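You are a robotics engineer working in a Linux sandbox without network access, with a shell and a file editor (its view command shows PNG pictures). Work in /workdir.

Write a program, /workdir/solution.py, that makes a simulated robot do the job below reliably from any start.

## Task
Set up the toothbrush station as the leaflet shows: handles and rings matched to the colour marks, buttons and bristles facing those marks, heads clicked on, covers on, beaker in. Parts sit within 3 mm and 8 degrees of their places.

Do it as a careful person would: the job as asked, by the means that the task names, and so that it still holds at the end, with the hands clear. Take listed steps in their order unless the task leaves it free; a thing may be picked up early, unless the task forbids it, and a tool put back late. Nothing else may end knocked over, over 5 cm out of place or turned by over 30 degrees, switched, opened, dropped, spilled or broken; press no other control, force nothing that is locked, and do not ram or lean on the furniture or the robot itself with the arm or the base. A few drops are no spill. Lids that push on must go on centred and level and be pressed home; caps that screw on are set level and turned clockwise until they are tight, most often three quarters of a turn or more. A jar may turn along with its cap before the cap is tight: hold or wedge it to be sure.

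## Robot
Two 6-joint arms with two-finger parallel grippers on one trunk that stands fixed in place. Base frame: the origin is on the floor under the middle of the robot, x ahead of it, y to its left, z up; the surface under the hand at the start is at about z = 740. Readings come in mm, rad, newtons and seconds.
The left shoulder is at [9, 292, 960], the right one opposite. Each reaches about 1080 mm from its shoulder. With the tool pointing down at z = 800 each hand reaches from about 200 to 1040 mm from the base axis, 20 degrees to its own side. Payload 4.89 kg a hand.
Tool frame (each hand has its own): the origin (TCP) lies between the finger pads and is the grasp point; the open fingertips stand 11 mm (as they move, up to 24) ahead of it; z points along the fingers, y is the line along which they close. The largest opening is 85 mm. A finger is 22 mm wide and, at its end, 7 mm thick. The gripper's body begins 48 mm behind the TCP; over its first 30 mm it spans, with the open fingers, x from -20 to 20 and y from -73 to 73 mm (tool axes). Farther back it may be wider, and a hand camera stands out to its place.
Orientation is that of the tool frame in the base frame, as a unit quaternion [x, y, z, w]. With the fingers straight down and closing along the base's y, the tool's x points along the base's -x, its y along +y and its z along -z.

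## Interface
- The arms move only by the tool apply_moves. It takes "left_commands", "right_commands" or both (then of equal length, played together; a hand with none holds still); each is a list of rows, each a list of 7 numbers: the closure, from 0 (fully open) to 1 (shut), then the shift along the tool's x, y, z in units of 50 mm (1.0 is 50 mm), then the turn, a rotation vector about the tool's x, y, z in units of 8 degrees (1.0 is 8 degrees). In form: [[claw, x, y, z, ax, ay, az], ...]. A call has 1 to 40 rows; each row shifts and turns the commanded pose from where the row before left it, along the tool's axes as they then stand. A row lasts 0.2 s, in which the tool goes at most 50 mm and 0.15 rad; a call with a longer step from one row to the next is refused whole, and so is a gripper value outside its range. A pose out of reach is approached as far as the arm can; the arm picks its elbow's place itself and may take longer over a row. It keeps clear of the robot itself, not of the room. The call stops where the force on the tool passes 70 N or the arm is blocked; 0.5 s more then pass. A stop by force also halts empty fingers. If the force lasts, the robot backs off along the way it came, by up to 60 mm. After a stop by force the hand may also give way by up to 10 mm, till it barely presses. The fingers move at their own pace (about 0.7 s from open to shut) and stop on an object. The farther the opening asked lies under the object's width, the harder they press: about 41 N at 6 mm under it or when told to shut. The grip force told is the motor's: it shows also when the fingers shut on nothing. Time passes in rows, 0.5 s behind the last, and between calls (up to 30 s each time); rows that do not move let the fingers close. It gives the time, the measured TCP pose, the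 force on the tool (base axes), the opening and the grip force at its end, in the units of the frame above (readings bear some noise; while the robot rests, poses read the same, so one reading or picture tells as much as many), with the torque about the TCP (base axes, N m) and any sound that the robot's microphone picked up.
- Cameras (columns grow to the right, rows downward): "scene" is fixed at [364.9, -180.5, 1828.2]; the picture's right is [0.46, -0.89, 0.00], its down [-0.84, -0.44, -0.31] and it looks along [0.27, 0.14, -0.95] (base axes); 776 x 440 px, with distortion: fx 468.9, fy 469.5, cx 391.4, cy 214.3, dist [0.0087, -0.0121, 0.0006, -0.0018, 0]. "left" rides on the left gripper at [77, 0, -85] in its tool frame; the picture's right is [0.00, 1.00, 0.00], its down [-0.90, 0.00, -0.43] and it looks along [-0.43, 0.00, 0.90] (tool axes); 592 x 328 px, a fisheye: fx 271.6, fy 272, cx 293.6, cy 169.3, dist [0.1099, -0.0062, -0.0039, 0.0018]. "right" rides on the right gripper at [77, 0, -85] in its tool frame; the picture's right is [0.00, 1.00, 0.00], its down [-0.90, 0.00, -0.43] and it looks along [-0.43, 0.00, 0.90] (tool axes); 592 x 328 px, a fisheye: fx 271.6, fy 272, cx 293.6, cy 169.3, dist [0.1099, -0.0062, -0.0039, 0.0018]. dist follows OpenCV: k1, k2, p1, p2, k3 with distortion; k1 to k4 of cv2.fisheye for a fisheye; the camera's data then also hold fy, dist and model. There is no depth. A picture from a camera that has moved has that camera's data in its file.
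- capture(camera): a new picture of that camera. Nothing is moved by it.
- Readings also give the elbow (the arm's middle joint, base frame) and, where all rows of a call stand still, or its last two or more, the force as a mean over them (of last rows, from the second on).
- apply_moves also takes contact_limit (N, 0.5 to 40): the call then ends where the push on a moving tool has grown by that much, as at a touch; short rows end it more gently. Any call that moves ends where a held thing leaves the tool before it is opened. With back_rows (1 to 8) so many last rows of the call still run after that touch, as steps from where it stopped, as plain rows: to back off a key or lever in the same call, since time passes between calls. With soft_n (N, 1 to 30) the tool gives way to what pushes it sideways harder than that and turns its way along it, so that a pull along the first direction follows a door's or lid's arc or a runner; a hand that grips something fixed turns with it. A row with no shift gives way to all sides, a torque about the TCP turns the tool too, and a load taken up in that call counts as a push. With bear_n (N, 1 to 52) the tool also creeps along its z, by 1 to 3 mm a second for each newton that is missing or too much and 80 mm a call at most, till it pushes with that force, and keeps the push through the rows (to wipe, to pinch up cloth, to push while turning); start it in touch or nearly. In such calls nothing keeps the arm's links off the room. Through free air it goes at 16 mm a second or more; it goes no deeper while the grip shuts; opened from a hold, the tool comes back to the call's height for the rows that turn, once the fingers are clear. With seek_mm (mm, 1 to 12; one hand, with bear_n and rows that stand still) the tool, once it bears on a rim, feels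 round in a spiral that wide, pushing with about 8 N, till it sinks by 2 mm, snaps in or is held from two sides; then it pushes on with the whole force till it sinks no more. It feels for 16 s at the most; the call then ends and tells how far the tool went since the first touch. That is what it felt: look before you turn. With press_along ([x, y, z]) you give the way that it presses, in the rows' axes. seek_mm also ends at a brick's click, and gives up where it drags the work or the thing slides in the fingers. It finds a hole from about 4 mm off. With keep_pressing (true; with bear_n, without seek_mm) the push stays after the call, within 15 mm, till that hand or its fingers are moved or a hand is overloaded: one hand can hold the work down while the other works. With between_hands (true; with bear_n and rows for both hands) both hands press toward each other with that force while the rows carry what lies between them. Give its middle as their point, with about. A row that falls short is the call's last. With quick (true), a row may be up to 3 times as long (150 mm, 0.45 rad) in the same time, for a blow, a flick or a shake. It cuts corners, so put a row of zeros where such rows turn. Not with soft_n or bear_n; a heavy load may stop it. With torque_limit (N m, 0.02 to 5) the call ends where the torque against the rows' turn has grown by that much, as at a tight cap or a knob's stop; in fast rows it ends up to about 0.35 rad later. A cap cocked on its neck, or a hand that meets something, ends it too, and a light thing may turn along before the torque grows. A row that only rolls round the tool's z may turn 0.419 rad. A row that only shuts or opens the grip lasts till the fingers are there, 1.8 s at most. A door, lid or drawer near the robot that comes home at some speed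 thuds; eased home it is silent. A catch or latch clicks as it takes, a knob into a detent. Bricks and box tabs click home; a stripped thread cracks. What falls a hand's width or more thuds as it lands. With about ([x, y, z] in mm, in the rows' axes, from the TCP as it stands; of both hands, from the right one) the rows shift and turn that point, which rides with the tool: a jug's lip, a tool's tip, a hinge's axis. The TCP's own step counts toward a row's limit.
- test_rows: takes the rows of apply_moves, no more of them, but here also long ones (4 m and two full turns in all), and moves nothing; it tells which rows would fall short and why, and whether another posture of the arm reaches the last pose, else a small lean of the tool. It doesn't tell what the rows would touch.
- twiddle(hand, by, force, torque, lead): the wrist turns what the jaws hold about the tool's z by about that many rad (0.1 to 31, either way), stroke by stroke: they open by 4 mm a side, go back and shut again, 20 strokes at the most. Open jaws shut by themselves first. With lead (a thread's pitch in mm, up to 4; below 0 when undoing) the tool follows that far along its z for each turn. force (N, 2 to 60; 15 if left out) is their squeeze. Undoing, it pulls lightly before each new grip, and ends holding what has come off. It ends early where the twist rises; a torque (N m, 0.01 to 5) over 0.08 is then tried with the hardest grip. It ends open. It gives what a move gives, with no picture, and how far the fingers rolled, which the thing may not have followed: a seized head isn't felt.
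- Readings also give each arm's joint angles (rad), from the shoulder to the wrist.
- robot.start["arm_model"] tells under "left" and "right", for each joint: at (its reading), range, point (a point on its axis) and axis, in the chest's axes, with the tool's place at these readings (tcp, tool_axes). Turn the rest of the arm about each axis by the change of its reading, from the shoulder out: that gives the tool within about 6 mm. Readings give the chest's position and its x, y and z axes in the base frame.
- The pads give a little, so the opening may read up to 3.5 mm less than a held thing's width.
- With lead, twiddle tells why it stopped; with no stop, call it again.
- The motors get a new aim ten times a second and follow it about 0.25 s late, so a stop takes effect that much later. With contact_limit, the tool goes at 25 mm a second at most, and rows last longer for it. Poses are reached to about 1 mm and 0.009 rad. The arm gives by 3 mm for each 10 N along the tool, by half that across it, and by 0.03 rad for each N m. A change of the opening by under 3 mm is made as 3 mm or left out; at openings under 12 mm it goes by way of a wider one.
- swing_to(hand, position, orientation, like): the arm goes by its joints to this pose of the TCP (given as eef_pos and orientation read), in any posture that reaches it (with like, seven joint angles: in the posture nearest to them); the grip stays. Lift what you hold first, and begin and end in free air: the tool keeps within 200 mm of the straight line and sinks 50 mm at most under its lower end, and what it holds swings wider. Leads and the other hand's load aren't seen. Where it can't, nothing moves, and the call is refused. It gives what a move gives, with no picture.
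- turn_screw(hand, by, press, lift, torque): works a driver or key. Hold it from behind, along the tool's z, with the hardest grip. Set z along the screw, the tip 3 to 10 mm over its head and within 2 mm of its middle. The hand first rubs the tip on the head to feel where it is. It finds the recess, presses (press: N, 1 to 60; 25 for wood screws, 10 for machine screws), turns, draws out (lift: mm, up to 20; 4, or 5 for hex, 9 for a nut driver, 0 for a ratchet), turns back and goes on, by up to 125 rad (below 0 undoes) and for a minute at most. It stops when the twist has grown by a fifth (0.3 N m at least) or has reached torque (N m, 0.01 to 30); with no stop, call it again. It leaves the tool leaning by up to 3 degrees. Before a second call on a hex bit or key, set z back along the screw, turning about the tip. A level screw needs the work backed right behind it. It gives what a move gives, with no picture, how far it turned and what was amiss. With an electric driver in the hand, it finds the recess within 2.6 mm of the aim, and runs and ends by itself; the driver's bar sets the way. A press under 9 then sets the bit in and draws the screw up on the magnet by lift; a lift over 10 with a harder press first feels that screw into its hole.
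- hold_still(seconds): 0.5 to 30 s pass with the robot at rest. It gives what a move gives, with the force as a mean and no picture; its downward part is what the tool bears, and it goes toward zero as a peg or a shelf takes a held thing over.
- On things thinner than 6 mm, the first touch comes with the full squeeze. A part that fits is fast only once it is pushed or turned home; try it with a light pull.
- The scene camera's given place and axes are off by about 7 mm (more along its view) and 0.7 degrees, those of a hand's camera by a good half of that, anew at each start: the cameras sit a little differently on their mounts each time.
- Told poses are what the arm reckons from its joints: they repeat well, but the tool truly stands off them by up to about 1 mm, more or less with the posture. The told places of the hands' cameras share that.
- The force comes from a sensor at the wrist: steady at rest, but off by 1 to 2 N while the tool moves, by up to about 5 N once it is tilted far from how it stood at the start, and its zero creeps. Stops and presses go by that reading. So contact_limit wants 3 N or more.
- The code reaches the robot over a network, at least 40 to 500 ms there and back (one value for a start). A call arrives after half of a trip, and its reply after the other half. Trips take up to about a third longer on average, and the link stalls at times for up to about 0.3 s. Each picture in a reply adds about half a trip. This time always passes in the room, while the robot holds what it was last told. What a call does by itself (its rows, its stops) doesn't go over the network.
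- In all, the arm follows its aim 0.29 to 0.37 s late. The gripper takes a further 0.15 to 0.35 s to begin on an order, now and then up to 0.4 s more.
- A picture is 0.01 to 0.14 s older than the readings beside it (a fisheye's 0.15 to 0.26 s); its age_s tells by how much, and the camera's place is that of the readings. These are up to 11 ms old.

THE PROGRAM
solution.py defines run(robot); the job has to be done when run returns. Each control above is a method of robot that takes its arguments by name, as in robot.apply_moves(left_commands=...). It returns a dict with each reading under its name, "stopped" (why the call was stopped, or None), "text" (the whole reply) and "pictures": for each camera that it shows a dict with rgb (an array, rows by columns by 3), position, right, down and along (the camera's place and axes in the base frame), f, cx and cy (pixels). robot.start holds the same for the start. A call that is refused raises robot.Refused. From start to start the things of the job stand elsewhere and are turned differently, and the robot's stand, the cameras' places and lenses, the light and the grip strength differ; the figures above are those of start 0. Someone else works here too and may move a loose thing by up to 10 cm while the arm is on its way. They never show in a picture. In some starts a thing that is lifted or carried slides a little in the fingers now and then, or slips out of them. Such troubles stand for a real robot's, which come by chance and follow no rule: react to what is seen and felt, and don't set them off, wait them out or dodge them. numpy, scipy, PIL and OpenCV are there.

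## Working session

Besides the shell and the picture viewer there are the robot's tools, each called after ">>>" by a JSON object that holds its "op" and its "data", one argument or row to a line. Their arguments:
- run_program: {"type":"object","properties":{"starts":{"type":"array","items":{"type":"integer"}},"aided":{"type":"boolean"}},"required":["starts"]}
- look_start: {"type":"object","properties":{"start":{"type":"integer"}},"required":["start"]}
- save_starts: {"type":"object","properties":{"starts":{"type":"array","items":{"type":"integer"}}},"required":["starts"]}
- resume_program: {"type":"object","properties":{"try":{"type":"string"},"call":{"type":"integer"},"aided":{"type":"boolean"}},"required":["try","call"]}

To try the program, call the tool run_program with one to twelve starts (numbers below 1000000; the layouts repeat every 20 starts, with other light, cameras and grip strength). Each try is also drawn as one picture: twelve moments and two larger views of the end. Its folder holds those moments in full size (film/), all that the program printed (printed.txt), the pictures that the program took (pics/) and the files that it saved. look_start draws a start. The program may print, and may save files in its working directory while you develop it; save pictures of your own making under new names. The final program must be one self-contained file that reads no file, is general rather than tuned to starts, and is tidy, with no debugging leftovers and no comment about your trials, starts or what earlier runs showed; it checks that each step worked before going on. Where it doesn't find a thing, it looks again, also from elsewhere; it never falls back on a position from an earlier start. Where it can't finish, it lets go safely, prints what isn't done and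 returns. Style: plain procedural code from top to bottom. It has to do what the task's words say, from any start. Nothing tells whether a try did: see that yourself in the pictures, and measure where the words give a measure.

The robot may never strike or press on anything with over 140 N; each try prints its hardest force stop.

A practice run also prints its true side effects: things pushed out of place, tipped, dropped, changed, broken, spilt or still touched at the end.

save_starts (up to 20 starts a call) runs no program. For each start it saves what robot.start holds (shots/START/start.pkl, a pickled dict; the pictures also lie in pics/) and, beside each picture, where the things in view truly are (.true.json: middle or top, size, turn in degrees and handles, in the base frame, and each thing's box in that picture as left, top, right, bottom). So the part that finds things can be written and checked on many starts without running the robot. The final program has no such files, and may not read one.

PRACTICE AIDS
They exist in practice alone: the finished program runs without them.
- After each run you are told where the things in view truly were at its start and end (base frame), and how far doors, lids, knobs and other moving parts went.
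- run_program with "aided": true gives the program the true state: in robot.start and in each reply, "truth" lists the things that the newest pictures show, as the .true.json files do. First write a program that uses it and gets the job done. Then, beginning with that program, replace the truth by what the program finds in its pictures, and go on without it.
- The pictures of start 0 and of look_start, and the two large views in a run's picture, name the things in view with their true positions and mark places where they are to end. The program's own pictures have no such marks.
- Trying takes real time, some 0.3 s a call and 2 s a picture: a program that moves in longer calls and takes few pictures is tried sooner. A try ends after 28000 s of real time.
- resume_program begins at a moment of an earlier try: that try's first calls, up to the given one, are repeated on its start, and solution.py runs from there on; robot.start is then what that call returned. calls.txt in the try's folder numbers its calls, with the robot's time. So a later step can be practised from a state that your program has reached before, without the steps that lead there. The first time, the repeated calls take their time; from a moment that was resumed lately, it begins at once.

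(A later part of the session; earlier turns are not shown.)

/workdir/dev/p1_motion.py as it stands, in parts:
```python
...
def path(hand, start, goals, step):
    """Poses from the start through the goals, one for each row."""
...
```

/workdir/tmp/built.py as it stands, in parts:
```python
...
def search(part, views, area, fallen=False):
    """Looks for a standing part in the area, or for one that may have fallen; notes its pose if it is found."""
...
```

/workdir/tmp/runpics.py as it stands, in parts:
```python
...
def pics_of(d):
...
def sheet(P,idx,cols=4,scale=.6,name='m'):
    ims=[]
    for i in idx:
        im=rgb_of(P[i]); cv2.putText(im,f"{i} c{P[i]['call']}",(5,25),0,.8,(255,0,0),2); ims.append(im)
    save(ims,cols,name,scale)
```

```bash
cd /workdir && cat dev/dbg1.py dev/t_slip2.py dev/t_resume.py tmp/runpics.py; python3 tmp/story.py 036_start103 | cut -c1-900 | head -40
```

```text
# ---- dev logging (not part of the final program)
import pickle, time, traceback
LOG=[]; CALLS=[]; _f=open('out.txt','w'); CTX={'tag':'','truth':[],'calls':0}
np.set_printoptions(precision=1,suppress=True,linewidth=200)
def P(*a):
    _f.write(' '.join(('%.2f'%x if isinstance(x,(float,np.floating)) else str(x)) for x in a)+'\n'); _f.flush()
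def nm(p): return p['kind']+(' '+p['colour'] if p['colour'] else '')
def vs_truth(part,pose,truth=None,axes=np.eye(3)):
    if not pose: return 'None'
    k=part['kind']; c=placed(pose,[0,-0.9 if k=='head' else 0,{'handle':74.5,'ring':4.5,'head':35,'cover':42,'beaker':41,'base':17}.get(k,0)])
    L=[t for t in (truth or CTX['truth'] or []) if ' '+k in t['name'] and (not part['colour'] or part['colour'] in t['name'])]
    if not L: return ''
    t=min(L,key=lambda t:np.linalg.norm(t['centre']-c)); d=c-t['centre']
    if np.linalg.norm(d)>30 and k=='head': return ''
    return 'err%s'%(d@axes)+(' yaw%+.0f'%wrap(yaw_of(pose[1])-t['yaw']) if k in('handle','head','base') and t['tilt']<30 else '')+(' truetilt%d'%t['tilt'] if t['tilt']>1 else '')
class Spy:
    def __init__(s,r): s.r=r; s.start=r.start; s.Refused=r.Refused
    def capture(s,**k):
        c=s.r.capture(**k); CTX['calls']+=1; CTX['truth']=c.get('truth'); h=k['camera']
        pic=dict(c['pictures'][h],rgb=None)
        LOG.append(dict(hand=h,tag=CTX['tag'],tool=tool_pose(h),pic=pic,truth=c.get('truth'),width=state['reading'][h+'_gripper_width'],call=CTX['calls'],t=state['reading']['clock'],F=state['reading'][h+'_ft_force'],M=state['reading'][h+'_moment'])); return c
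    def apply_moves(s,**k):
        r=s.r.apply_moves(**k); CTX['calls']+=1; h='left' if 'left_commands' in k else 'right'
        CALLS.append((CTX['calls'],CTX['tag'],h,{q:v for q,v in k.items() if 'commands' not in q},{q:r.get(q) for q in ('clock','stopped','heard',h+'_eef_pos',h+'_orientation',h+'_ft_force',h+'_moment',h+'_gripper_width',h+'_gripper_force')}))
        if (r['stopped'] and 'as much as was asked' not in r['stopped']) or (r.get('heard') and CTX['tag']!='press'): P('      !! call',CTX['calls'],'t',r['clock'],CTX['tag'],np.array(r[h+'_eef_pos']),'F',np.array(r[h+'_ft_force']),'w',r[h+'_gripper_width'],(r['stopped'] or '')[:110],r.get('heard',''))
        return r
def spy(name,after=None,before=None):
    if name not in globals(): return
    f=globals()[name]
    def g(*a,**k):
        old=CTX['tag']; CTX['tag']=name if name not in('measure_held','measure_goal','measure_placed') else old
        if before: before(*a,**k)
        r=f(*a,**k)
        if after: after(r,*a,**k)
        CTX['tag']=old; return r
    globals()[name]=g
def _held(r,view,part,held):
    LOG[-1].update(held=r,before=held,part=nm(part))
    tv=vs_truth(part,joined(view['tool'],r),None,view['tool'][1]); import re
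    if abs(r[0]-held[0]).max()>1e-6 or any(abs(float(x))>2 for x in re.findall(r'-?\d+\.\d*',tv)): P('    held #%d'%(len(LOG)-1),r[0],'moved',(r[0]-held[0]),turn_of(r[1]@held[1].T),'ag',agreement([view],in_any_light(part['solid']),joined(view['tool'],r),.5),vs_truth(part,joined(view['tool'],r),None,view['tool'][1]),'tilt %.0f'%tilt_of(view['tool'][1]@r[1]),'w',view['opening'])
def _survey(r,robot):
    P('survey',r,'mount',state['mount']); TT=[t for l in LOG for t in l['truth'] or []]
    if TT: P('  ','; '.join(nm(t)+' '+vs_truth(t,t['pose'],TT) for t in state['things']))
    else: P('  missing',[nm(t) for t in state['things'] if not t['pose']])
def _inst(robot,part,slot,hand):
    P('== install',nm(part),'slot',slot,'call',CTX['calls'],'t',state['reading']['clock'],part['pose'][0],hand,'LYING' if is_lying(part['pose']) else '')
spy('survey',_survey)
spy('look_again',lambda r,robot,n:P('== look_again #%d'%(len(LOG)-1),'call',CTX['calls'],'missing',[nm(t) for t in state['things'] if not t['pose']]),lambda robot,n:pickle.dump(dict(state,held_view=None,reading={k:v for k,v in state['reading'].items() if k!='pictures'},clear=np.float16(np.minimum(state['clear'],9))),open('state_%d.pkl'%CTX['calls'],'wb')))
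spy('install',lambda r,robot,part,*a:P('   ->',bool(part['done']),'home',bool(part['home'])),_inst)
spy('check_up_on',lambda r,robot,hand,part:P('  check #%d'%(len(LOG)-1),len(r),r and vs_truth(part,part['pose']),'ag',r and agreement(r,part['solid'],part['pose'],1.2),'button %.1f'%button_seen(r,part['colour'],part['pose']) if r and part['kind']=='handle' else ''))
def _pick(r,robot,part,plan,*a):
    if r: LOG[-1].update(held=r,before=r,part=nm(part))
    P('  pick #%d'%(len(LOG)-1),r and r[0],'w',state['reading'][plan['hand']+'_gripper_width'],state['reading'][plan['hand']+'_gripper_force'],r and vs_truth(part,joined(tool_pose(plan['hand']),r)),[round(float(plan[k])) for k in('yaw','last yaw','pitch','along') if k in plan],'clear',plan['clearance'])
spy('pick_up',_pick)
spy('measure_held',_held)
spy('bring_over',lambda r,robot,part,plan,slot,held:P('    goal',r[0] and relative(place_for(part['kind'],slot),r[0])[0],'base',vs_truth(state['base'],state['base']['pose'])))
spy('feel_down',lambda r,robot,part,hand,goal,held,nme:P('  lowered #%d'%(len(LOG)-1),r[0],height_over(goal,hand,r[1]),'pecks',len(LOG)-CTX['n0']),lambda *a:CTX.update(n0=len(LOG)))
spy('press',lambda r,robot,hand,force:P('  press',force,r,'F',state['reading'][hand+'_ft_force'][2],'z',tool_pose(hand)[0][2]))
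spy('click_home')
spy('push_clear',lambda r,robot,part,plan:P('  push #%d'%(len(LOG)-1),plan['hand'],'from',plan['push'][0][0],'by',plan['by'],'tilt %.0f'%tilt_of(plan['push'][0][1]),'merit',plan['merit'],'STOPPED' if part['failures'] else 'ok'))
spy('true_up',lambda r,*a:P('  true_up'))
spy('put_down',lambda r,robot,part,*a:P('  put_down #%d'%(len(LOG)-1),part['pose'] and part['pose'][0],part['pose'] and is_lying(part['pose']),'tooltilt %.0f'%tilt_of(tool_pose(a[0]['hand'])[1])))
spy('inspect',lambda r,robot,part,hand,goal:(LOG[-1].update(goal=goal,placed=r,name=nm(part)),P('  placed #%d'%(len(LOG)-1),r and relative(goal,r)[0],r and 'twist %.1f'%yaw_of(relative(goal,r)[1]),r and vs_truth(part,r))))
_run=run
def run(robot):
    t0=time.time()
    try: _run(Spy(robot))
    except Exception: P(traceback.format_exc())
    P('end t',state['reading']['clock'],'calls',CTX['calls'],'real',time.time()-t0,'cpu',time.process_time())
    pickle.dump(dict(log=LOG,calls=CALLS,mount=state['mount']),open('log.pkl','wb'))


RATE={'handle':0.4,'cover':0.45,'beaker':0.3,'ring':0.1,'head':0.1}; MOST={'handle':4,'cover':5,'beaker':1,'ring':1,'head':1}
_travel=travel; _play=play
def travel(robot,hand,place,axes,hanging=0.0):
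    rng=CTX.setdefault('rng',np.random.default_rng(int(robot.start['pictures']['left']['rgb'].sum())))
    kind=state['holding'] and state['holding'][0]['kind']
    if hanging and kind and is_holding(hand) and MOST[kind] and rng.random()<RATE[kind]: CTX['drop_at']=int(rng.integers(1,15)); MOST[kind]-=1
    r=_travel(robot,hand,place,axes,hanging); CTX['drop_at']=None
    return r
def play(robot,hand,rows,**o):
    n=CTX.get('drop_at')
    if n is None or state['holding'][1]['hand']!=hand: return _play(robot,hand,rows,**o)
    part,plan,_=state['holding']; n=max(0,min(n,len(rows)-8)); wide=1-(plan['width']+7)/85; CTX['drop_at']=None
    _play(robot,hand,rows[:n]+[[wide]+r[1:] for r in rows[n:n+4]]+[[wide,0,0,0,0,0,0]]*2)
    _play(robot,hand,[[closure(hand),0,0,0,0,0,0]])
    P('  FORCED',nm(part),'at',tool_pose(hand)[0].round())
    return 'dropped'


def _run(robot):
    state.update(pickle.load(open('/workdir/tmp/state87.pkl','rb')), reading=robot.start, opening={h:85. for h in SIDE}, parked={'right'})
    do_step(robot,'handle'); clear_hands(robot)
# helpers: views of a run made with the final build (pictures + json only)
import sys; sys.path.insert(0,'/workdir/dev')
from off import *
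import os
def pics_of(d):
    calls=[l.split() for l in open(f'/workdir/runs/{d}/calls.txt') if l[0].isdigit()]
    caps=[(int(c[0]),float(c[1])) for c in calls if c[3]=='capture']
    fs=sorted((f for f in os.listdir(f'/workdir/runs/{d}/pics') if f.endswith('.png') and not f.startswith('000')),key=lambda f:int(f.split('_')[0]))
    assert len(fs)==len(caps),(len(fs),len(caps))
    out=[]
    for f,(c,t) in zip(fs,caps):
        j=json.load(open(f'/workdir/runs/{d}/pics/{f[:-4]}.json'))
        A=np.array([j['right'],j['down'],j['along']]).T; A=Rotation.from_matrix(A).as_matrix()
        out.append(dict(file=f'/workdir/runs/{d}/pics/{f}',call=c,t=t,hand=f[:-4].split('_')[1],json=j,tool=joined((np.array(j['position']),A),inverse((CAMERA_AT,CAMERA_AXES)))))
    return out
def rgb_of(p): return cv2.imread(p['file'])[...,::-1].copy()
def pv(p,opening=85.): return make_view(p['hand'],dict(p['json'],rgb=rgb_of(p)),p['tool'],opening)
def start_gains(d):
    for h in SIDE:
        j=json.load(open(f'/workdir/runs/{d}/pics/000_{h}.json')); A=Rotation.from_matrix(np.array([j['right'],j['down'],j['along']]).T).as_matrix()
        state['gains'][h]=np.ones(3)
        balance_colours(make_view(h,dict(j,rgb=cv2.imread(f'/workdir/runs/{d}/pics/000_{h}.png')[...,::-1]),joined((np.array(j['position']),A),inverse((CAMERA_AT,CAMERA_AXES))),85.))
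def listing(P,a,b):
    print('; '.join(f"{i}:c{p['call']}{p['hand'][0]} {p['tool'][0].round().astype(int).tolist()}y{yaw_of(p['tool'][1]):.0f}t{tilt_of(p['tool'][1]):.0f}".replace(', ',',') for i,p in list(enumerate(P))[a:b]))
def sheet(P,idx,cols=4,scale=.6,name='m'):
    ims=[]
    for i in idx:
        im=rgb_of(P[i]); cv2.putText(im,f"{i} c{P[i]['call']}",(5,25),0,.8,(255,0,0),2); ims.append(im)
    save(ims,cols,name,scale)
036_start103 hag:SLIP hap:F L hap:F L hap:_,laid hap:_,stood hap:F L hap:_,miss363 hap:_,miss378 hap:_,push394 hap:_,miss408 hap:_,miss424 hap:_,push440STOP hap:_,miss454 hap:_,miss470 L hap:_,push514STOP hap:_,miss526 hap:_,miss543 L hap:_,push588STOP hap:_,miss600 hap:_,miss617 L hap:_,push662STOP hap:_,miss674 hap:_,miss691 L hap:_,push736STOP hap:_,miss748 hap:_,miss765 L hap:_,push810STOP hap:_,miss822 hap:_,miss839 L hap:_,push884STOP hap:_,miss896 hap:_,miss913 L hap:_,push958STOP hap:_,miss970 hap:_,miss987 L hap:_,push1032STOP hap:_,miss1044 hap:_,miss1061 END calls 1079 Not done: 1 handle(s) not in place. Not done: 4 ring(s) not in place. Not done: 
```

```bash
cd /workdir && grep -n "" runs/036_start103/out.txt | sed -n '/call 3[0-9][0-9]/,$p' | head -60 | cut -c1-260
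```

```text
59:== install handle purple slot 2 call 315 t 632.00 [572.3 339.7 739.6] left 
60:  check #133 3 err[-0.3 -1.1  0.5] yaw-1 ag 0.63 button 0.9
61:  pick #137 [ -0.7  -0.1 119.6] w 26.90 45.90 err[-0.2  0.1 -0.5] yaw-0 [180, 180, 0] clear 30.02
62:      !! call 333 t 666.60 bring_over [ 563.2  158.8 1064.6] F [-0.1 -1.   1. ] w 34.00  thud
63:  FORCED handle purple at [ 563.  159. 1065.]
64:    goal None base err[-0.  -0.7  0. ] yaw+0
65:  put_down #137 None None tooltilt 0
66:   -> False home False
67:== look_again #149 call 363 missing []
68:== install handle purple slot 2 call 363 t 712.40 [566.3 293.4 757.7] left LYING
69:  check #152 3 err[ 0.6 -0.2  0.3] truetilt90 ag 0.63 button -0.3
70:  pick #155 None w 38.40 0.10 None [0, -45, 65] clear 25.87
71:   -> False home False
72:== install handle purple slot 2 call 378 t 746.60 [565.8 294.5 757. ] left LYING
73:  check #158 3 err[ 0.4 -0.   1.2] truetilt90 ag 0.62 button 0.1
74:  pick #161 None w 38.40 0.00 None [0, -45, 65] clear 26.60
75:   -> False home False
76:== install handle purple slot 2 call 394 t 778.20 [565.5 294.7 757. ] left LYING
77:  check #164 3 err[-0.7 -0.4  2.6] truetilt90 ag 0.59 button -0.3
78:  push #164 left from [558.3 463.5 770.3] by [  1.7 -40.    0. ] tilt 0 merit 7.38 ok
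79:   -> False home False
80:== install handle purple slot 2 call 408 t 820.80 [567.2 253.5 758.4] left LYING
81:  check #167 3 err[ 0.2 -0.2  0.1] truetilt90 ag 0.65 button -0.3
82:  pick #170 None w 38.40 0.00 None [0, -45, 65] clear 25.60
83:   -> False home False
84:== install handle purple slot 2 call 424 t 852.70 [567.3 251.5 756.7] left LYING
85:  check #173 3 err[ 0.  -0.1  0.5] truetilt90 ag 0.62 button 0.0
86:  pick #176 None w 38.40 0.00 None [0, -45, 65] clear 26.09
87:   -> False home False
88:== install handle purple slot 2 call 440 t 884.40 [567.7 251.5 756.6] left LYING
89:  check #179 3 err[-0.5  0.2  2.1] truetilt90 ag 0.59 button -0.3
90:  push #179 left from [560.1 421.1 770. ] by [  1.8 -40.    0. ] tilt 0 merit 7.70 STOPPED
91:   -> False home False
92:== install handle purple slot 2 call 454 t 924.60 [569.2 220.9 758.1] left LYING
93:  check #182 3 err[ 0.  -0.8  0.6] truetilt90 ag 0.67 button -0.3
94:  pick #185 None w 38.40 0.10 None [0, -45, 65] clear 26.14
95:   -> False home False
96:== install handle purple slot 2 call 470 t 956.20 [569.1 221.2 756.9] left LYING
97:  check #188 3 err[-0.3 -0.5  2.4] truetilt90 ag 0.60 button -0.3
98:  pick #191 None w 38.40 0.10 None [0, -44, 65] clear 28.20
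99:   -> False home False
100:== look_again #203 call 514 missing []
101:== install handle purple slot 2 call 514 t 1032.50 [568.8 220.2 757.8] right LYING
102:  check #206 3 err[ 0.7 -1.4  0.6] truetilt90 ag 0.52 button -0.6
103:  push #206 right from [575.2 197.4 768.4] by [-1.8 40.   0. ] tilt 0 merit -42.51 STOPPED
104:   -> False home False
105:== install handle purple slot 2 call 526 t 1074.40 [569.2 219.2 756.8] left LYING
106:  check #209 3 err[ 0.4 -0.6  1.2] truetilt90 ag 0.67 button -0.3
107:  pick #212 None w 38.40 0.00 None [0, -45, 65] clear 26.84
108:   -> False home False
109:== install handle purple slot 2 call 543 t 1112.10 [568.6 220.9 757. ] left LYING
110:  check #215 3 err[-0.8 -0.4  1.7] truetilt90 ag 0.62 button 0.2
111:  pick #218 None w 38.40 0.00 None [0, -44, 65] clear 27.48
112:   -> False home False
113:== look_again #230 call 588 missing []
114:== install handle purple slot 2 call 588 t 1189.90 [567.4 220.5 757.6] right LYING
115:  check #233 3 err[-0.  -2.1  1.5] truetilt90 ag 0.51 button -0.6
116:  push #233 right from [574.3 196.8 769.1] by [-2.2 39.9  0. ] tilt 0 merit -45.84 STOPPED
117:   -> False home False
118:== install handle purple slot 2 call 600 t 1229.70 [568.1 218.5 757.2] left LYING
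```

```bash
cd /workdir && cat > tmp/i1.py <<'E'
import sys,pickle; sys.path.insert(0,'/workdir/tmp')
from runpics import *
run=sys.argv[1]; a,b=int(sys.argv[2]),int(sys.argv[3])
D=pickle.load(open(f'/workdir/runs/{run}/log.pkl','rb'))
for c in D['calls']:
    if a<=c[0]<=b:
        h=c[2]; r=c[4]
        print(c[0],c[1],h,c[3],np.round(r[h+'_eef_pos'],1),'F',r[h+'_ft_force'],'w',r[h+'_gripper_width'],r[h+'_gripper_force'],(r['stopped'] or '')[:60],r['heard'])
E
python3 tmp/i1.py 036_start103 368 378; python3 tmp/i1.py 036_start103 447 454; cat dev/off.py | head -60
python3 - <<'E'
import sys; sys.path.insert(0,'/workdir/tmp')
from runpics import *
P=pics_of('036_start103'); sheet(P,[150,151,152,153,154,155],3,.9)
E
```

```text
368 check_up_on left {} [ 458.   289.5 1015.3] F [-0.6, -0.8, 0.8] w 85.2 0.0  None
370 pick_up left {} [ 458.   289.5 1015.4] F [-0.7, -0.4, 0.9] w 37.6 0.0  None
371 pick_up left {} [564.1 367.8 851.5] F [0.2, -2.1, 0.0] w 37.6 0.1  None
373 pick_up left {'contact_limit': 4} [563.9 368.2 807.8] F [0.3, -1.9, 0.1] w 37.6 0.0  None
375 pick_up left {'contact_limit': 4} [563.7 368.5 771.4] F [0.0, -1.9, 0.7] w 37.6 0.0  None
377 pick_up left {} [563.6 368.6 771.5] F [-0.5, -1.9, 1.6] w 31.6 47.0  None
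378 pick_up left {} [563.6 368.6 771.6] F [-0.6, -2.1, 0.6] w 38.4 0.1  None
448 push_clear left {} [ 559.9  420.6 1014.4] F [-1.1, -0.5, -0.2] w 85.2 0.0  None
449 push_clear left {} [ 560.4  420.5 1014.4] F [-0.6, -0.5, 0.3] w 0.0 27.5  None
450 push_clear left {'contact_limit': 4} [560.1 420.6 814.7] F [-0.1, -1.2, 0.4] w 0.0 26.9  None
451 push_clear left {'contact_limit': 4} [559.7 420.5 770.2] F [-0.3, -1.1, 0.7] w 0.0 26.4  None
452 push_clear left {'contact_limit': 4} [561.8 382.3 769.8] F [0.0, -0.8, 0.1] w 0.0 26.6 stopped in row 12 (left hand): the force on the tool changed None
453 push_clear left {} [561.5 387.2 769.8] F [-0.5, -1.2, 0.4] w 0.0 26.7  None
454 push_clear left {} [561.4 387.2 809.2] F [0.0, -0.6, 0.4] w 0.0 26.9  None
# offline helpers
import sys,glob,pickle,json,time
sys.path.insert(0,'/workdir/dev')
import build
exec(compile(build.source(),'/workdir/tmp/built.py','exec')); open('/workdir/tmp/built.py','w').write(build.source())
np.set_printoptions(precision=2,suppress=True,linewidth=200)
def reset():
    class R: start=pickle.load(open('/workdir/shots/0/start.pkl','rb'))
    start_up(R)
reset()
def survey_log(s): return pickle.load(open(sorted(glob.glob(f'/workdir/runs/0[01][089]_start{s}/log.pkl'))[0],'rb'))
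def view_of(l): return make_view(l['hand'],l['pic'],l['tool'],l['width'])
def truth_of(log):
    T={}
    for l in log:
        for t in l['truth'] or []: T[(t['name'],tuple(t['centre']))]=t
    return list(T.values())
def save(ims,cols,name='m',scale=1):
    ims=[cv2.resize(np.clip(i,0,255).astype(np.uint8),None,fx=scale,fy=scale,interpolation=cv2.INTER_AREA if scale<1 else cv2.INTER_CUBIC) for i in ims]
    ims=[np.dstack([i]*3) if i.ndim==2 else i for i in ims]
    h=max(i.shape[0] for i in ims); w=max(i.shape[1] for i in ims)
    ims=[np.pad(i,((0,h-i.shape[0]+2),(0,w-i.shape[1]+2),(0,0))) for i in ims]
    while len(ims)%cols: ims.append(np.zeros_like(ims[0]))
    cv2.imwrite(f'/workdir/tmp/{name}.png',np.vstack([np.hstack(ims[i:i+cols]) for i in range(0,len(ims),cols)])[...,::-1])
def draw(v,solid,pose,crop=None,sc=4,reach=.7,im=None):
    E=find_edges(v,solid,pose,reach); uv=project(v,placed(pose,E[0]))
    c=project(v,placed(pose,np.vstack([p for _,p in solid]))); c=((c.min(0)+c.max(0))/2).astype(int)
    x0,y0=(c-crop if crop else (0,0)); w,h=(2*crop,2*crop) if crop else (592,328)
    M=np.array([[sc,0,-x0*sc],[0,sc,-y0*sc]],float)
    im=cv2.warpAffine(np.clip(v['rgb'],0,255).astype(np.uint8),M,(int(w*sc),int(h*sc)),flags=cv2.INTER_CUBIC)
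    for p,q,wt in zip(uv,E[1],E[3]):
        cv2.circle(im,tuple(((p-[x0,y0])*sc).round().astype(int).tolist()),0,(255,0,0),-1)
        if wt>.2: cv2.circle(im,tuple(((q-[x0,y0])*sc).round().astype(int).tolist()),0,(255,255,0),-1)
    return im
def cal_views(s):
    reset(); state['mount']=dict(pickle.load(open('/workdir/dev/cal20.pkl','rb'))[s]); log=survey_log(s)
    return [view_of(l) for l in log],truth_of(log)
def kind_of(t):
    n=t['name']
    for k in ('handle','ring','head','cover','beaker'):
        if ' '+k in n: return k,(n.split()[0] if k in('handle','ring') else None)
    return 'base',None
def residuals(V,S,p,R=None,reach=1.0):
    R={} if R is None else R
    for v in V:
        E=find_edges(v,S,p,reach); e=-misses(v,p,E)*np.linalg.norm(placed(p,E[0])-v['place'],axis=1)/272
        zs=np.unique(np.vstack([q for _,q in S])[:,2].round(1)); zs=zs if len(zs)<12 else zs[(zs<50)]
        for q,ee,w in zip(E[0],e,E[3]):
            k=np.argmin(abs(zs-q[2])); key=(float(zs[k]),'rim') if abs(zs[k]-q[2])<.06 else (float(q[2]//15*15+7.5),'side')
            R.setdefault(key+(int(np.hypot(*q[:2])/4),) if key[1]=='rim' and len(S)>1 and S[0][0]!='any' and abs(q[2]-8.5)<1 else key,[]).append((ee,w))
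    return R
def show_res(R): print('   '+'; '.join(f'{k} n{len(a)} w{a[:,1].mean():.2f} {np.median(a[a[:,1]>.3,0]):+.2f}' for k in sorted(R) for a in [np.array(R[k])] if (a[:,1]>.3).sum()>8).replace("'",""))
def V(l):
    pic=dict(l['pic']); pic['rgb']=cv2.imdecode(pic['rgb'],1) if pic['rgb'].ndim<3 else pic['rgb']
    return make_view(l['hand'],pic,l['tool'],l['width'])
def set_gains(L):
    for h in SIDE:
        state['gains'][h]=np.ones(3); balance_colours(V([l for l in L if l['hand']==h][0]))
def load_run(d):
    D=pickle.load(open(f'/workdir/runs/{d}/log.pkl','rb')); reset(); L=D['log']; state['mount']=D['mount']; load_run.calls=D.get('calls')
```

View /workdir/tmp/m.png

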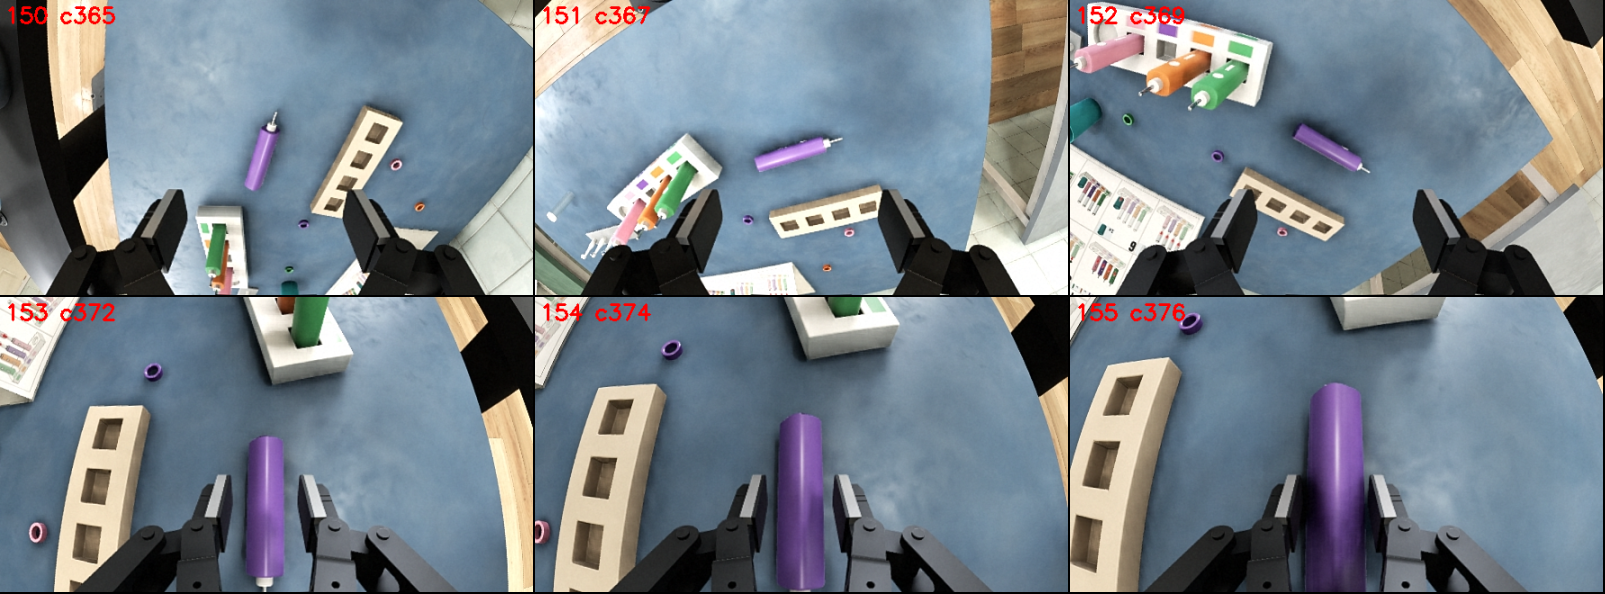

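```bash
cd /workdir
cat > tmp/i2.py <<'E'
import sys,pickle,re,glob
import numpy as np
for d in sorted(glob.glob('/workdir/runs/'+sys.argv[1]+'*')):
    try: D=pickle.load(open(d+'/log.pkl','rb'))
    except Exception as e: print(d,e); continue
    C=D['calls']; out=[]
    txt=open(d+'/out.txt').read().split('== install')[1:]
    starts=[int(re.search(r'call (\d+)',t).group(1)) for t in txt]+[10**6]
    for t,a,b in zip(txt,starts,starts[1:]):
        m=re.search(r'pick #(\d+) (None|\[)',t)
        if not m: continue
        lying='LYING' in t.split('\n')[0]
        if m.group(2)=='[' and not lying: continue
        cs=[c for c in C if a<c[0]<=b and c[1]=='pick_up']
        ws=[c[4][c[2]+'_gripper_width'] for c in cs if c[4][c[2]+'_gripper_force']>8]
        st=[c for c in cs if c[4]['stopped']]
        out.append(f"{t.split()[0][:2]}{'L' if lying else ''}@{a}:{'ok' if m.group(2)=='[' else 'MISS'} {ws[-1] if ws else ('stop' if st else 'look')}")
    print(d[-12:],'; '.join(out)[:1500])
E
python3 tmp/i2.py 036
```

```text
036_start100 haL@189:MISS 31.6; haL@205:ok 31.6; haL@226:MISS 31.6; haL@257:MISS 31.6; haL@275:MISS 31.6; haL@336:MISS 31.6; haL@352:MISS 31.6; haL@412:MISS 31.6; haL@428:MISS 31.6; haL@484:MISS 31.6; haL@500:MISS 31.6; haL@560:MISS 31.6; haL@576:MISS 31.6; haL@632:MISS 31.6; haL@648:MISS 31.6; haL@708:MISS 31.6; haL@724:MISS 31.6; haL@780:MISS 31.6; haL@796:MISS 31.6; haL@857:MISS 31.6; haL@873:MISS 31.6; haL@933:MISS 31.6; haL@949:MISS 31.6; haL@1007:MISS 31.6; haL@1023:MISS 31.6
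036_start101 coL@693:ok 26.5; coL@715:ok 26.1; coL@764:ok 26.5; coL@885:ok 25.4; coL@906:ok 25.7; coL@953:ok 26.1; coL@999:ok 26.5; coL@1019:ok 25.7
036_start102 haL@188:ok 30.9; haL@245:ok 30.9; haL@265:ok 30.9; heL@635:ok 12.8; coL@826:ok 26.0; coL@895:ok 25.6; coL@916:ok 26.0; coL@972:ok 25.6; coL@1070:ok 26.0
036_start103 haL@272:ok 27.2; haL@293:ok 26.9; haL@363:MISS 31.6; haL@378:MISS 31.6; haL@408:MISS 31.6; haL@424:MISS 31.6; haL@454:MISS 31.6; haL@470:MISS 31.6; haL@526:MISS 31.6; haL@543:MISS 31.6; haL@600:MISS 31.6; haL@617:MISS 31.6; haL@674:MISS 31.6; haL@691:MISS 31.6; haL@748:MISS 31.6; haL@765:MISS 31.6; haL@822:MISS 31.6; haL@839:MISS 31.6; haL@896:MISS 31.6; haL@913:MISS 31.6; haL@970:MISS 31.6; haL@987:MISS 31.6; haL@1044:MISS 31.6; haL@1061:MISS 31.6
036_start104 haL@225:ok 31.0; haL@247:ok 31.0; haL@308:ok 31.0; haL@378:ok 31.0; haL@399:ok 31.0; heL@791:ok 13.7; coL@997:ok 25.9; coL@1043:ok 25.6; coL@1064:ok 25.9; coL@1110:ok 25.6; coL@1162:ok 25.9; coL@1240:MISS stop; coL@1267:MISS stop; coL@1294:MISS stop; coL@1321:MISS stop; coL@1348:MISS stop; coL@1375:MISS stop; coL@1402:MISS stop; coL@1456:MISS stop; coL@1511:MISS stop; coL@1537:MISS stop; coL@1591:MISS stop; coL@1646:MISS stop; coL@1672:MISS stop; coL@1726:MISS stop; coL@1781:MISS stop; coL@1807:MISS stop; coL@1861:MISS stop; coL@1876:MISS stop
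036_start105 coL@695:ok 25.5; coL@717:ok 25.5; coL@764:ok 25.5; coL@839:ok 26.0; coL@907:ok 26.5; coL@1200:MISS look
036_start106 haL@203:ok 30.8; haL@249:ok 30.8; haL@295:ok 31.6; haL@315:ok 31.6; riL@529:ok 20.7; riL@550:ok 20.7; coL@864:ok 26.3; coL@935:ok 26.0; coL@954:ok 26.0; coL@977:ok 26.3; coL@999:ok 25.5; coL@1061:ok 26.0; coL@1235:ok 25.5; coL@1746:ok 25.5; co@4414:MISS look; co@4832:MISS look; co@5733:MISS stop
036_start107 haL@203:ok 30.8; haL@223:ok 30.8; haL@283:ok 30.8; haL@304:ok 30.8; haL@351:ok 26.8; haL@419:MISS 31.6; haL@434:MISS 31.6; haL@464:MISS 31.6; haL@480:MISS 31.6; haL@510:MISS 31.6; haL@526:MISS 31.6; haL@583:MISS 31.6; haL@599:MISS look; haL@652:ok 30.8; heL@1047:ok 13.6; heL@1068:ok 13.2
036_start108 haL@212:ok 26.7; haL@258:ok 26.7; haL@279:ok 26.7; haL@325:ok 30.7; haL@385:ok 30.7; heL@809:ok 13.3; coL@1028:ok 25.5; coL@1102:ok 25.5
036_start109 haL@264:ok 30.4; haL@285:ok 30.7; haL@383:ok 27.3; haL@467:ok 30.7; haL@488:ok 30.7; heL@879:ok 12.8; heL@922:ok 12.8; coL@1144:ok 26.4; coL@1186:ok 26.4; coL@1207:ok 26.4; coL@1334:ok 26.4; coL@1406:ok 25.5
```

```bash
cd /workdir && python3 - <<'E'
import re
t=open('runs/036_start104/out.txt').read()
i=t.index('call 1162'); print('\n'.join(l[:220] for l in t[i-200:].split('\n')[:48]))
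E
python3 tmp/story.py 036_start107 | cut -c1-1200; cat runs/036_start107/printed.txt | tail -5; ls runs/036_start107 | head -20
```

```text
own #464 None None tooltilt 44
   -> False home False
== install cover slot 2 call 1130 t 2711.40 [ 603.1 -224.7  749.3] right LYING
  check #467 0 [] ag [] 
   -> False home False
== look_again #479 call 1162 missing []
== install cover slot 2 call 1162 t 2774.50 [ 822.  -470.9  752.8] right LYING
  check #482 3 err[ 0.5 -0.6  0.2] truetilt90 ag 0.56 
  pick #486 [35.5  0.3 55.8] w 25.90 18.50 err[0.5 0.3 0.9] truetilt90 [0, -44, 55] clear 24.11
  put_down #487 [ 756.  -407.7  740.1] False tooltilt 45
   -> False home False
== install cover slot 2 call 1183 t 2851.20 [ 756.  -407.7  740.1] right 
  check #490 3 err[-0.2  0.   0. ] ag 0.53 
  pick #494 [ 0.6  0.2 74.5] w 26.30 18.20 err[0.7 0.1 0. ] [45, 0, 0] clear 28.20
    goal [-0.1  0.   0. ] base err[-1.1 -0.8  0. ] yaw+0
  lowered #498 True 55.00 pecks 1
  lowered #500 True -0.20 pecks 2
  placed #505 [-0.3 -1.2  0.3] twist 0.0 err[-0.   0.3  0.3]
   -> True home True
== install cover slot 3 call 1228 t 2954.80 [668.4 347.  753.7] left LYING
  check #508 3 err[ 135.5  269.4 -159.5] ag 0.48 
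  push #508 left from [679.8 324.1 770.7] by [ 7.6 69.6  0. ] tilt 25 merit -49.84 STOPPED
   -> False home False
== install cover slot 3 call 1240 t 2996.50 [666.9 347.6 756. ] left LYING
  check #511 3 err[ 134.9  268.7 -160.1] ag 0.49 
  pick #514 None w 37.10 0.50 None [180, 20, 70] clear -16.17
   -> False home False
== install cover slot 3 call 1255 t 3036.90 [665.2 349.2 758.9] left LYING
  check #517 3 err[  86.2  273.7 -162.9] ag 0.49 
  push #517 left from [600.9 331.4 768.5] by [ 6.5 69.7  0. ] tilt 25 merit -97.73 STOPPED
   -> False home False
== install cover slot 3 call 1267 t 3080.30 [618.2 351.9 750.6] left LYING
  check #520 3 err[ 135.6  269.7 -159.7] ag 0.49 
  pick #523 None w 36.70 0.50 None [0, -20, 70] clear -15.81
   -> False home False
== install cover slot 3 call 1282 t 3120.40 [665.3 346.1 758. ] left LYING
  check #526 3 err[ 135.1  268.6 -159.3] ag 0.48 
  push #526 left from [678.8 323.2 770.2] by [ 8.2 69.5  0. ] tilt 25 merit -67.91 STOPPED
   -> False home False
== install cover slot 3 call 1294 t 3161.00 [666.2 346.9 756.9] left LYING
  check #529 3 err[ 132.8  268.5 -155.7] ag 0.45 
  pick #532 None w 36.70 0.20 None [180, 20, 70] clear -15.73
   -> False home False
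== install cover slot 3 call 1309 t 3201.90 [665.  346.6 759.3] left LYING
  check #535 3 err[ 135.   269.1 -159.8] ag 0.47 
  push #535 left from [680.  323.9 771.1] by [ 6.8 69.7  0. ] tilt 25 merit -63.26 STOPPED
   -> False home False
== install cover slot 3 call 1321 t 3243.00 [666.9 347.3 754.9] left LYING
036_start107 hap:F L hap:_,laid hap:_,F L hap:_,push270 hap:_,laid hap:_,F L hap:_,stood hap:F L hap:_,miss419 hap:_,miss434 hap:_,push450 hap:_,miss464 hap:_,miss480 hap:_,push496 hap:_,miss510 hap:_,miss526 L hap:_,push570 hap:_,miss583 hap:_,miss599 L hap:_,push639 hap:_,stood he:stood he:F L he:_,laid he:_,stood co:F L END calls 1397 
calls.txt
film
film.png
log.pkl
out.txt
pics
printed.txt
solution.py
state_1020.pkl
state_1284.pkl
state_177.pkl
state_243.pkl
state_324.pkl
state_392.pkl
state_542.pkl
state_611.pkl
```

```bash
cd /workdir && python3 - <<'E'
import sys; sys.path.insert(0,'/workdir/tmp')
from runpics import *
P=pics_of('036_start104'); sheet(P,[468,470,471,472,507,512],3,.9)
E
grep -n "FORCED" runs/036_start104/out.txt | tail -6;  grep -n "FORCED" runs/036_start107/out.txt; grep -n "purple" runs/036_start107/out.txt | tail -5; ls runs/036_start104/*.pkl
```

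```text
147:  FORCED head at [ 558. -109. 1066.]
177:  FORCED cover at [ 499.  -95. 1064.]
185:  FORCED cover at [ 592.   11. 1065.]
202:  FORCED cover at [ 681. -108. 1065.]
215:  FORCED cover at [ 743. -208. 1065.]
222:  FORCED cover at [ 803. -393.  966.]
14:  FORCED handle purple at [ 682.  236. 1065.]
43:  FORCED handle purple at [ 624.  401. 1033.]
60:  FORCED handle purple at [ 628.  390. 1065.]
73:  FORCED handle purple at [ 669.  311. 1065.]
204:  FORCED head at [ 680.  102. 1065.]
239:  FORCED cover at [ 824.  -51. 1065.]
119:== install handle purple slot 2 call 599 t 1244.80 [640.9 317.2 756.4] left LYING
124:== install handle purple slot 2 call 639 t 1313.80 [577.7 332.5 754.6] left LYING
128:== install handle purple slot 2 call 652 t 1362.70 [580.6 292.1 752.7] left LYING
133:== install handle purple slot 2 call 673 t 1409.80 [596.1 416.  739.5] left 
140:== install ring purple slot 2 call 710 t 1483.60 [649.1 204.8 740. ] left 
runs/036_start104/log.pkl
runs/036_start104/state_1016.pkl
runs/036_start104/state_1084.pkl
runs/036_start104/state_1137.pkl
runs/036_start104/state_1417.pkl
runs/036_start104/state_1483.pkl
runs/036_start104/state_1552.pkl
runs/036_start104/state_161.pkl
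runs/036_start104/state_1618.pkl
runs/036_start104/state_1687.pkl
runs/036_start104/state_1753.pkl
runs/036_start104/state_1822.pkl
runs/036_start104/state_267.pkl
runs/036_start104/state_351.pkl
runs/036_start104/state_569.pkl
runs/036_start104/state_765.pkl
runs/036_start104/state_972.pkl
```

View /workdir/tmp/m.png

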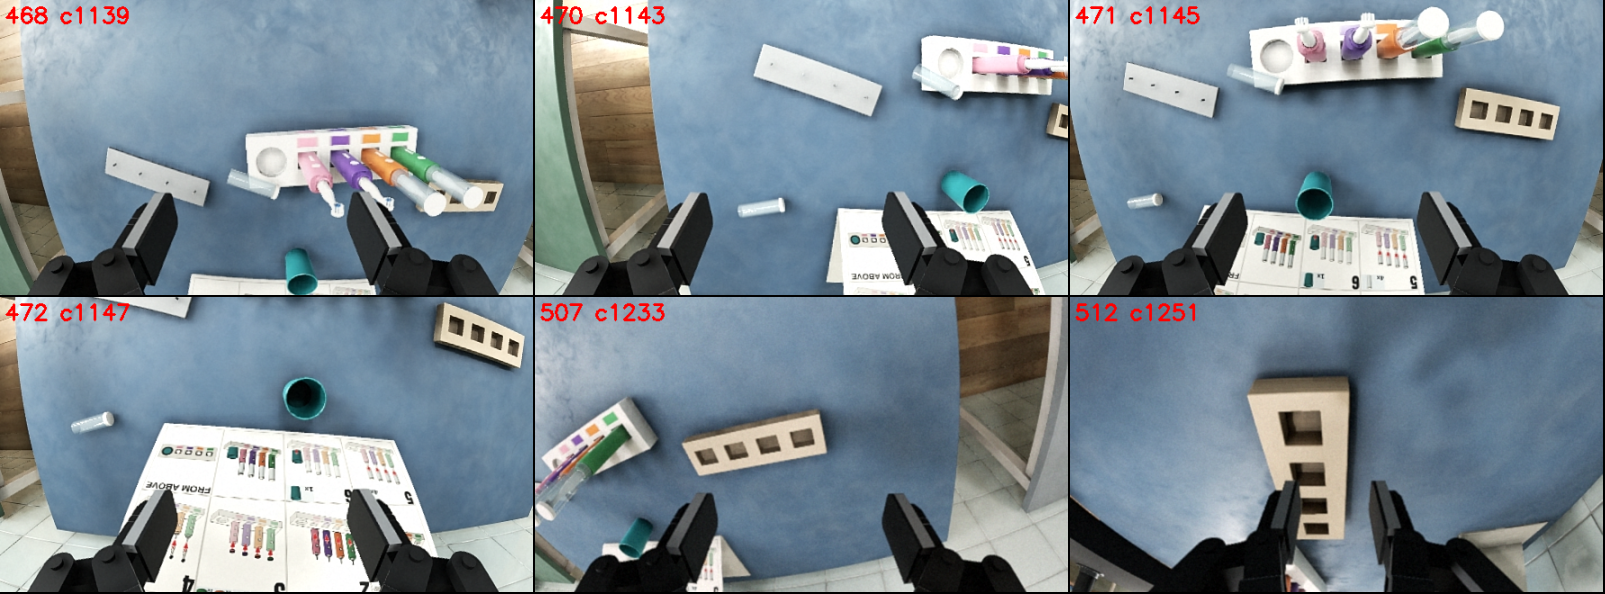

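```bash
cd /workdir && python3 - <<'E'
import re
t=open('runs/036_start106/out.txt').read()
i=t.index('call 864'); print('\n'.join(l[:170] for l in t[i-400:].split('\n')[:75]))
E
python3 tmp/story.py 036_start109 | cut -c1-1000;python3 tmp/story.py 036_start100 | cut -c1-500; python3 tmp/story.py 036_start105 | cut -c1-700
```

```text
 ] right 
  check #350 3 err[ 0.7 -0.1  0. ] ag 0.63 
  pick #354 [13.2  0.2 74.1] w 26.30 18.10 err[1.  0.6 0. ] [30, 180, 10] clear 16.68
      !! call 861 t 1699.50 bring_over [ 909.4 -242.6 1065.2] F [0.  1.1 0.5] w 33.60  thud
  FORCED cover at [ 910. -243. 1065.]
    goal None base err[-0.1 -0.2  0. ] yaw-0
  put_down #354 None None tooltilt 10
   -> False home False
== install cover slot 0 call 864 t 1703.80 [965.4 -65.6 753.6] left LYING
  check #357 3 err[ 0.4  0.1 -0.9] truetilt90 ag 0.58 
  pick #361 [35.2 -0.2 55.3] w 26.30 17.40 err[-0.3  0.5 -0.3] truetilt90 [0, -44, 55] clear -0.16
  put_down #362 [560.1 328.  740. ] False tooltilt 44
   -> False home False
== install cover slot 3 call 886 t 1766.50 [560.1 328.  740. ] left 
  check #365 3 err[-0.  0.  0.] truetilt180 ag 0.57 
  pick #369 [-0.4 -0.1 74.5] w 25.50 16.90 err[ 0.1 -0.3  0. ] truetilt180 [0, 0, 0] clear 36.34
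      !! call 904 t 1804.20 bring_over [ 559.3  268.1 1064.7] F [-1.4 -0.2 -1. ] w 32.80  thud
  FORCED cover at [ 559.  268. 1065.]
    goal None base err[-0.1 -0.2  0. ] yaw-0
  put_down #369 None None tooltilt 0
   -> False home False
== look_again #381 call 935 missing []
== install cover slot 0 call 935 t 1850.60 [582.5 342.5 755.7] left LYING
  check #384 3 err[ 0.5  1.  -0.9] truetilt90 ag 0.68 
  pick #388 [-54.8   0.1  12.3] w 26.00 17.90 err[0.5 1.1 1.3] truetilt90 [180, 0, 55] clear 35.95
      !! call 951 t 1909.60 put_down [601.  349.  937.2] F [-0.5 -0.1 -0.8] w 33.30  thud
  FORCED cover at [601. 349. 937.]
  put_down #388 None None tooltilt 0
   -> False home False
== install cover slot 0 call 954 t 1913.80 [ 622.1 -184.9  752.1] right LYING
  check #391 3 err[ 1.3 -0.5 -1.9] truetilt90 ag 0.49 
  pick #395 [-55.2  -0.1  11.7] w 26.00 17.20 err[-0.2 -0.7  1.4] truetilt90 [180, 0, 55] clear 28.99
  put_down #396 [777.8 -75.3 753.2] True tooltilt 0
   -> False home False
== install cover slot 0 call 977 t 1972.40 [812.3 -31.4 749.3] right LYING
  check #399 3 err[ 0.  -0.9  0.4] truetilt90 ag 0.55 
  pick #403 [-55.6   0.4  -4.1] w 26.30 18.40 err[-0.8 -0.8  1.2] truetilt90 [180, -20, 55] clear 34.71
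  put_down #404 [ 532.8 -290.9  753.2] True tooltilt 20
   -> False home False
== install cover slot 0 call 999 t 2028.00 [776.1 -74.8 752.1] right LYING
  check #407 3 err[-0.1  0.4  0.9] truetilt90 ag 0.57 
  pick #411 [35.7  0.4 55.1] w 25.50 17.40 err[0.  0.  1.1] truetilt90 [0, -44, 55] clear 24.27
  put_down #412 [ 756.  -111.7  740.1] False tooltilt 45
   -> False home False
== install cover slot 0 call 1020 t 2079.40 [ 756.  -111.7  740.1] right 
  check #415 3 err[-0.3  0.1  0. ] ag 0.63 
  pick #419 [ 0.4 -0.1 74.6] w 26.30 17.50 err[-0.2  0.2  0. ] [75, 180, 0] clear 35.85
    goal [0.  0.1 0. ] base err[-0.8 -0.3  0. ] yaw-0
  lowered #423 True 55.30 pecks 1
  lowered #424 True 0.10 pecks 1
  placed #429 [-0.1  0.4  0.4] twist 0.0 err[0.3 0.7 0.4]
   -> True home True
== install cover slot 1 call 1061 t 2154.20 [ 532.8 -290.9  753.2] right LYING
  check #432 3 err[ 1.2 -0.8 -0.1] truetilt90 ag 0.57 
  pick #436 [34.   0.  56.3] w 26.00 18.00 err[0.1 0.5 0.8] truetilt90 [0, -44, 55] clear 23.84
  put_down #437 [ 540. -312.  740.] False tooltilt 43
   -> False home False
== install cover slot 1 call 1081 t 2202.60 [ 540. -312.  740.] right 
  check #440 3 err[-0.  -0.1  0. ] truetilt180 ag 0.52 
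  pick #444 [-1.   0.2 74.8] w 25.50 17.00 err[0.6 0.2 0. ] truetilt180 [45, 180, 0] clear 28.19
    goal [-0.4  0.4  0. ] base err[-0.2 -0.2  0. ] yaw-1
  lowered #459 False 82.80 pecks 12
  put_down #460 [559.7 159.9 740.1] False tooltilt 0
   -> False home False
== install cover slot 3 call 1157 t 2325.60 [559.7 159.9 740.1] left 
  check #463 3 err[-0.4  0.7  0. ] truetilt180 ag 0.59 
  pick #467 [ 0.2 -0.4 75.3] w 26.30 17.60 err[-0.3  0.1  0. ] truetilt180 [0, 0, 0] clear 36.30
    goal [-0.5 -0.3  0. ] base err[0.2 0.  0. ] yaw-0
  lowered #482 False 82.81 pecks 12
  put_down #483 [464.   83.7 740.1] False tooltilt 0
   -> False home False
== install cover slot 1 call 1235 t 2454.30 [ 980.3 -311.7  753.4] right LYING
  check #486 3 err[ 0.9  0.  -0.2] truetilt90 ag 0.61 
  pick #490 [34.5  0.1 56.5] w 25.50 18.20 err[-0.8  0.7  0.6] truetilt90 [0, -43, 55] clear 7.93
  put_down #491 [ 756. -112.  740.] False tooltilt 44
036_start109 hao:F hap:F hap:F,nofit125 L227['head'] hap:_,laid hap:_,stood hap:nofit306,stood hap:_,F L hap:_,laid hap:_,stood he:F he:no787 he:trued,ok L he:_,stood he:laid he:_,stood he:no944 he:trued,ok co:F co:F co:F L co:_,stood co:F co:_,laid co:_,stood co:_,unseen1301 L co:_,stood co:_,F L1454['cover'] L1480['cover'] L1506['cover'] L co:_,unseen1532 L1564['cover'] L co:_,unseen1590 L co:_,unseen1622 L1654['cover'] L1680['cover'] END calls 1681 Not done: 1 cover(s) not in place. Not done: 1 beaker(s) not in place. 
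036_start100 hao:F hap:F L189['handle orange'] hap:_,miss189 hap:_,laid hap:_,miss226 hap:_,push243 hap:_,miss257 hap:_,miss275 L322['handle orange'] hap:_,push322 hap:_,miss336 hap:_,miss352 L398['handle orange'] hap:_,push398 hap:_,miss412 hap:_,miss428 L470['handle orange'] hap:_,push470 hap:_,miss484 hap:_,miss500 L546['handle orange'] hap:_,push546 hap:_,miss560 hap:_,miss576 L618['handle orange'] hap:_,push618 hap:_,miss632 hap:_,miss648 L694['handle orange'] hap:_,push694 hap:_,miss708 ha
036_start105 hao:F L co:F co:F L681['cover'] co:_,push681 co:_,laid co:_,F L co:_,stood co:F co:_,unseen805 L839['cover'] co:_,stood co:F L907['cover'] co:_,stood L co:_,unseen1038 L1070['cover'] L1096['cover'] L1122['cover'] L1148['cover'] L1174['cover'] L co:_,miss1200 co:unseen1210 END calls 1219 Not done: 1 cover(s) not in place. Not done: 1 beaker(s) not in place. 
```

```bash
cd /workdir; python3 - <<'E'
import sys; sys.path.insert(0,'/workdir/tmp')
from runpics import *
P=pics_of('036_start106'); sheet(P,[356,358,364,366,397,401,431,433,439],3,.9)
E
```

```text
(no output)
```

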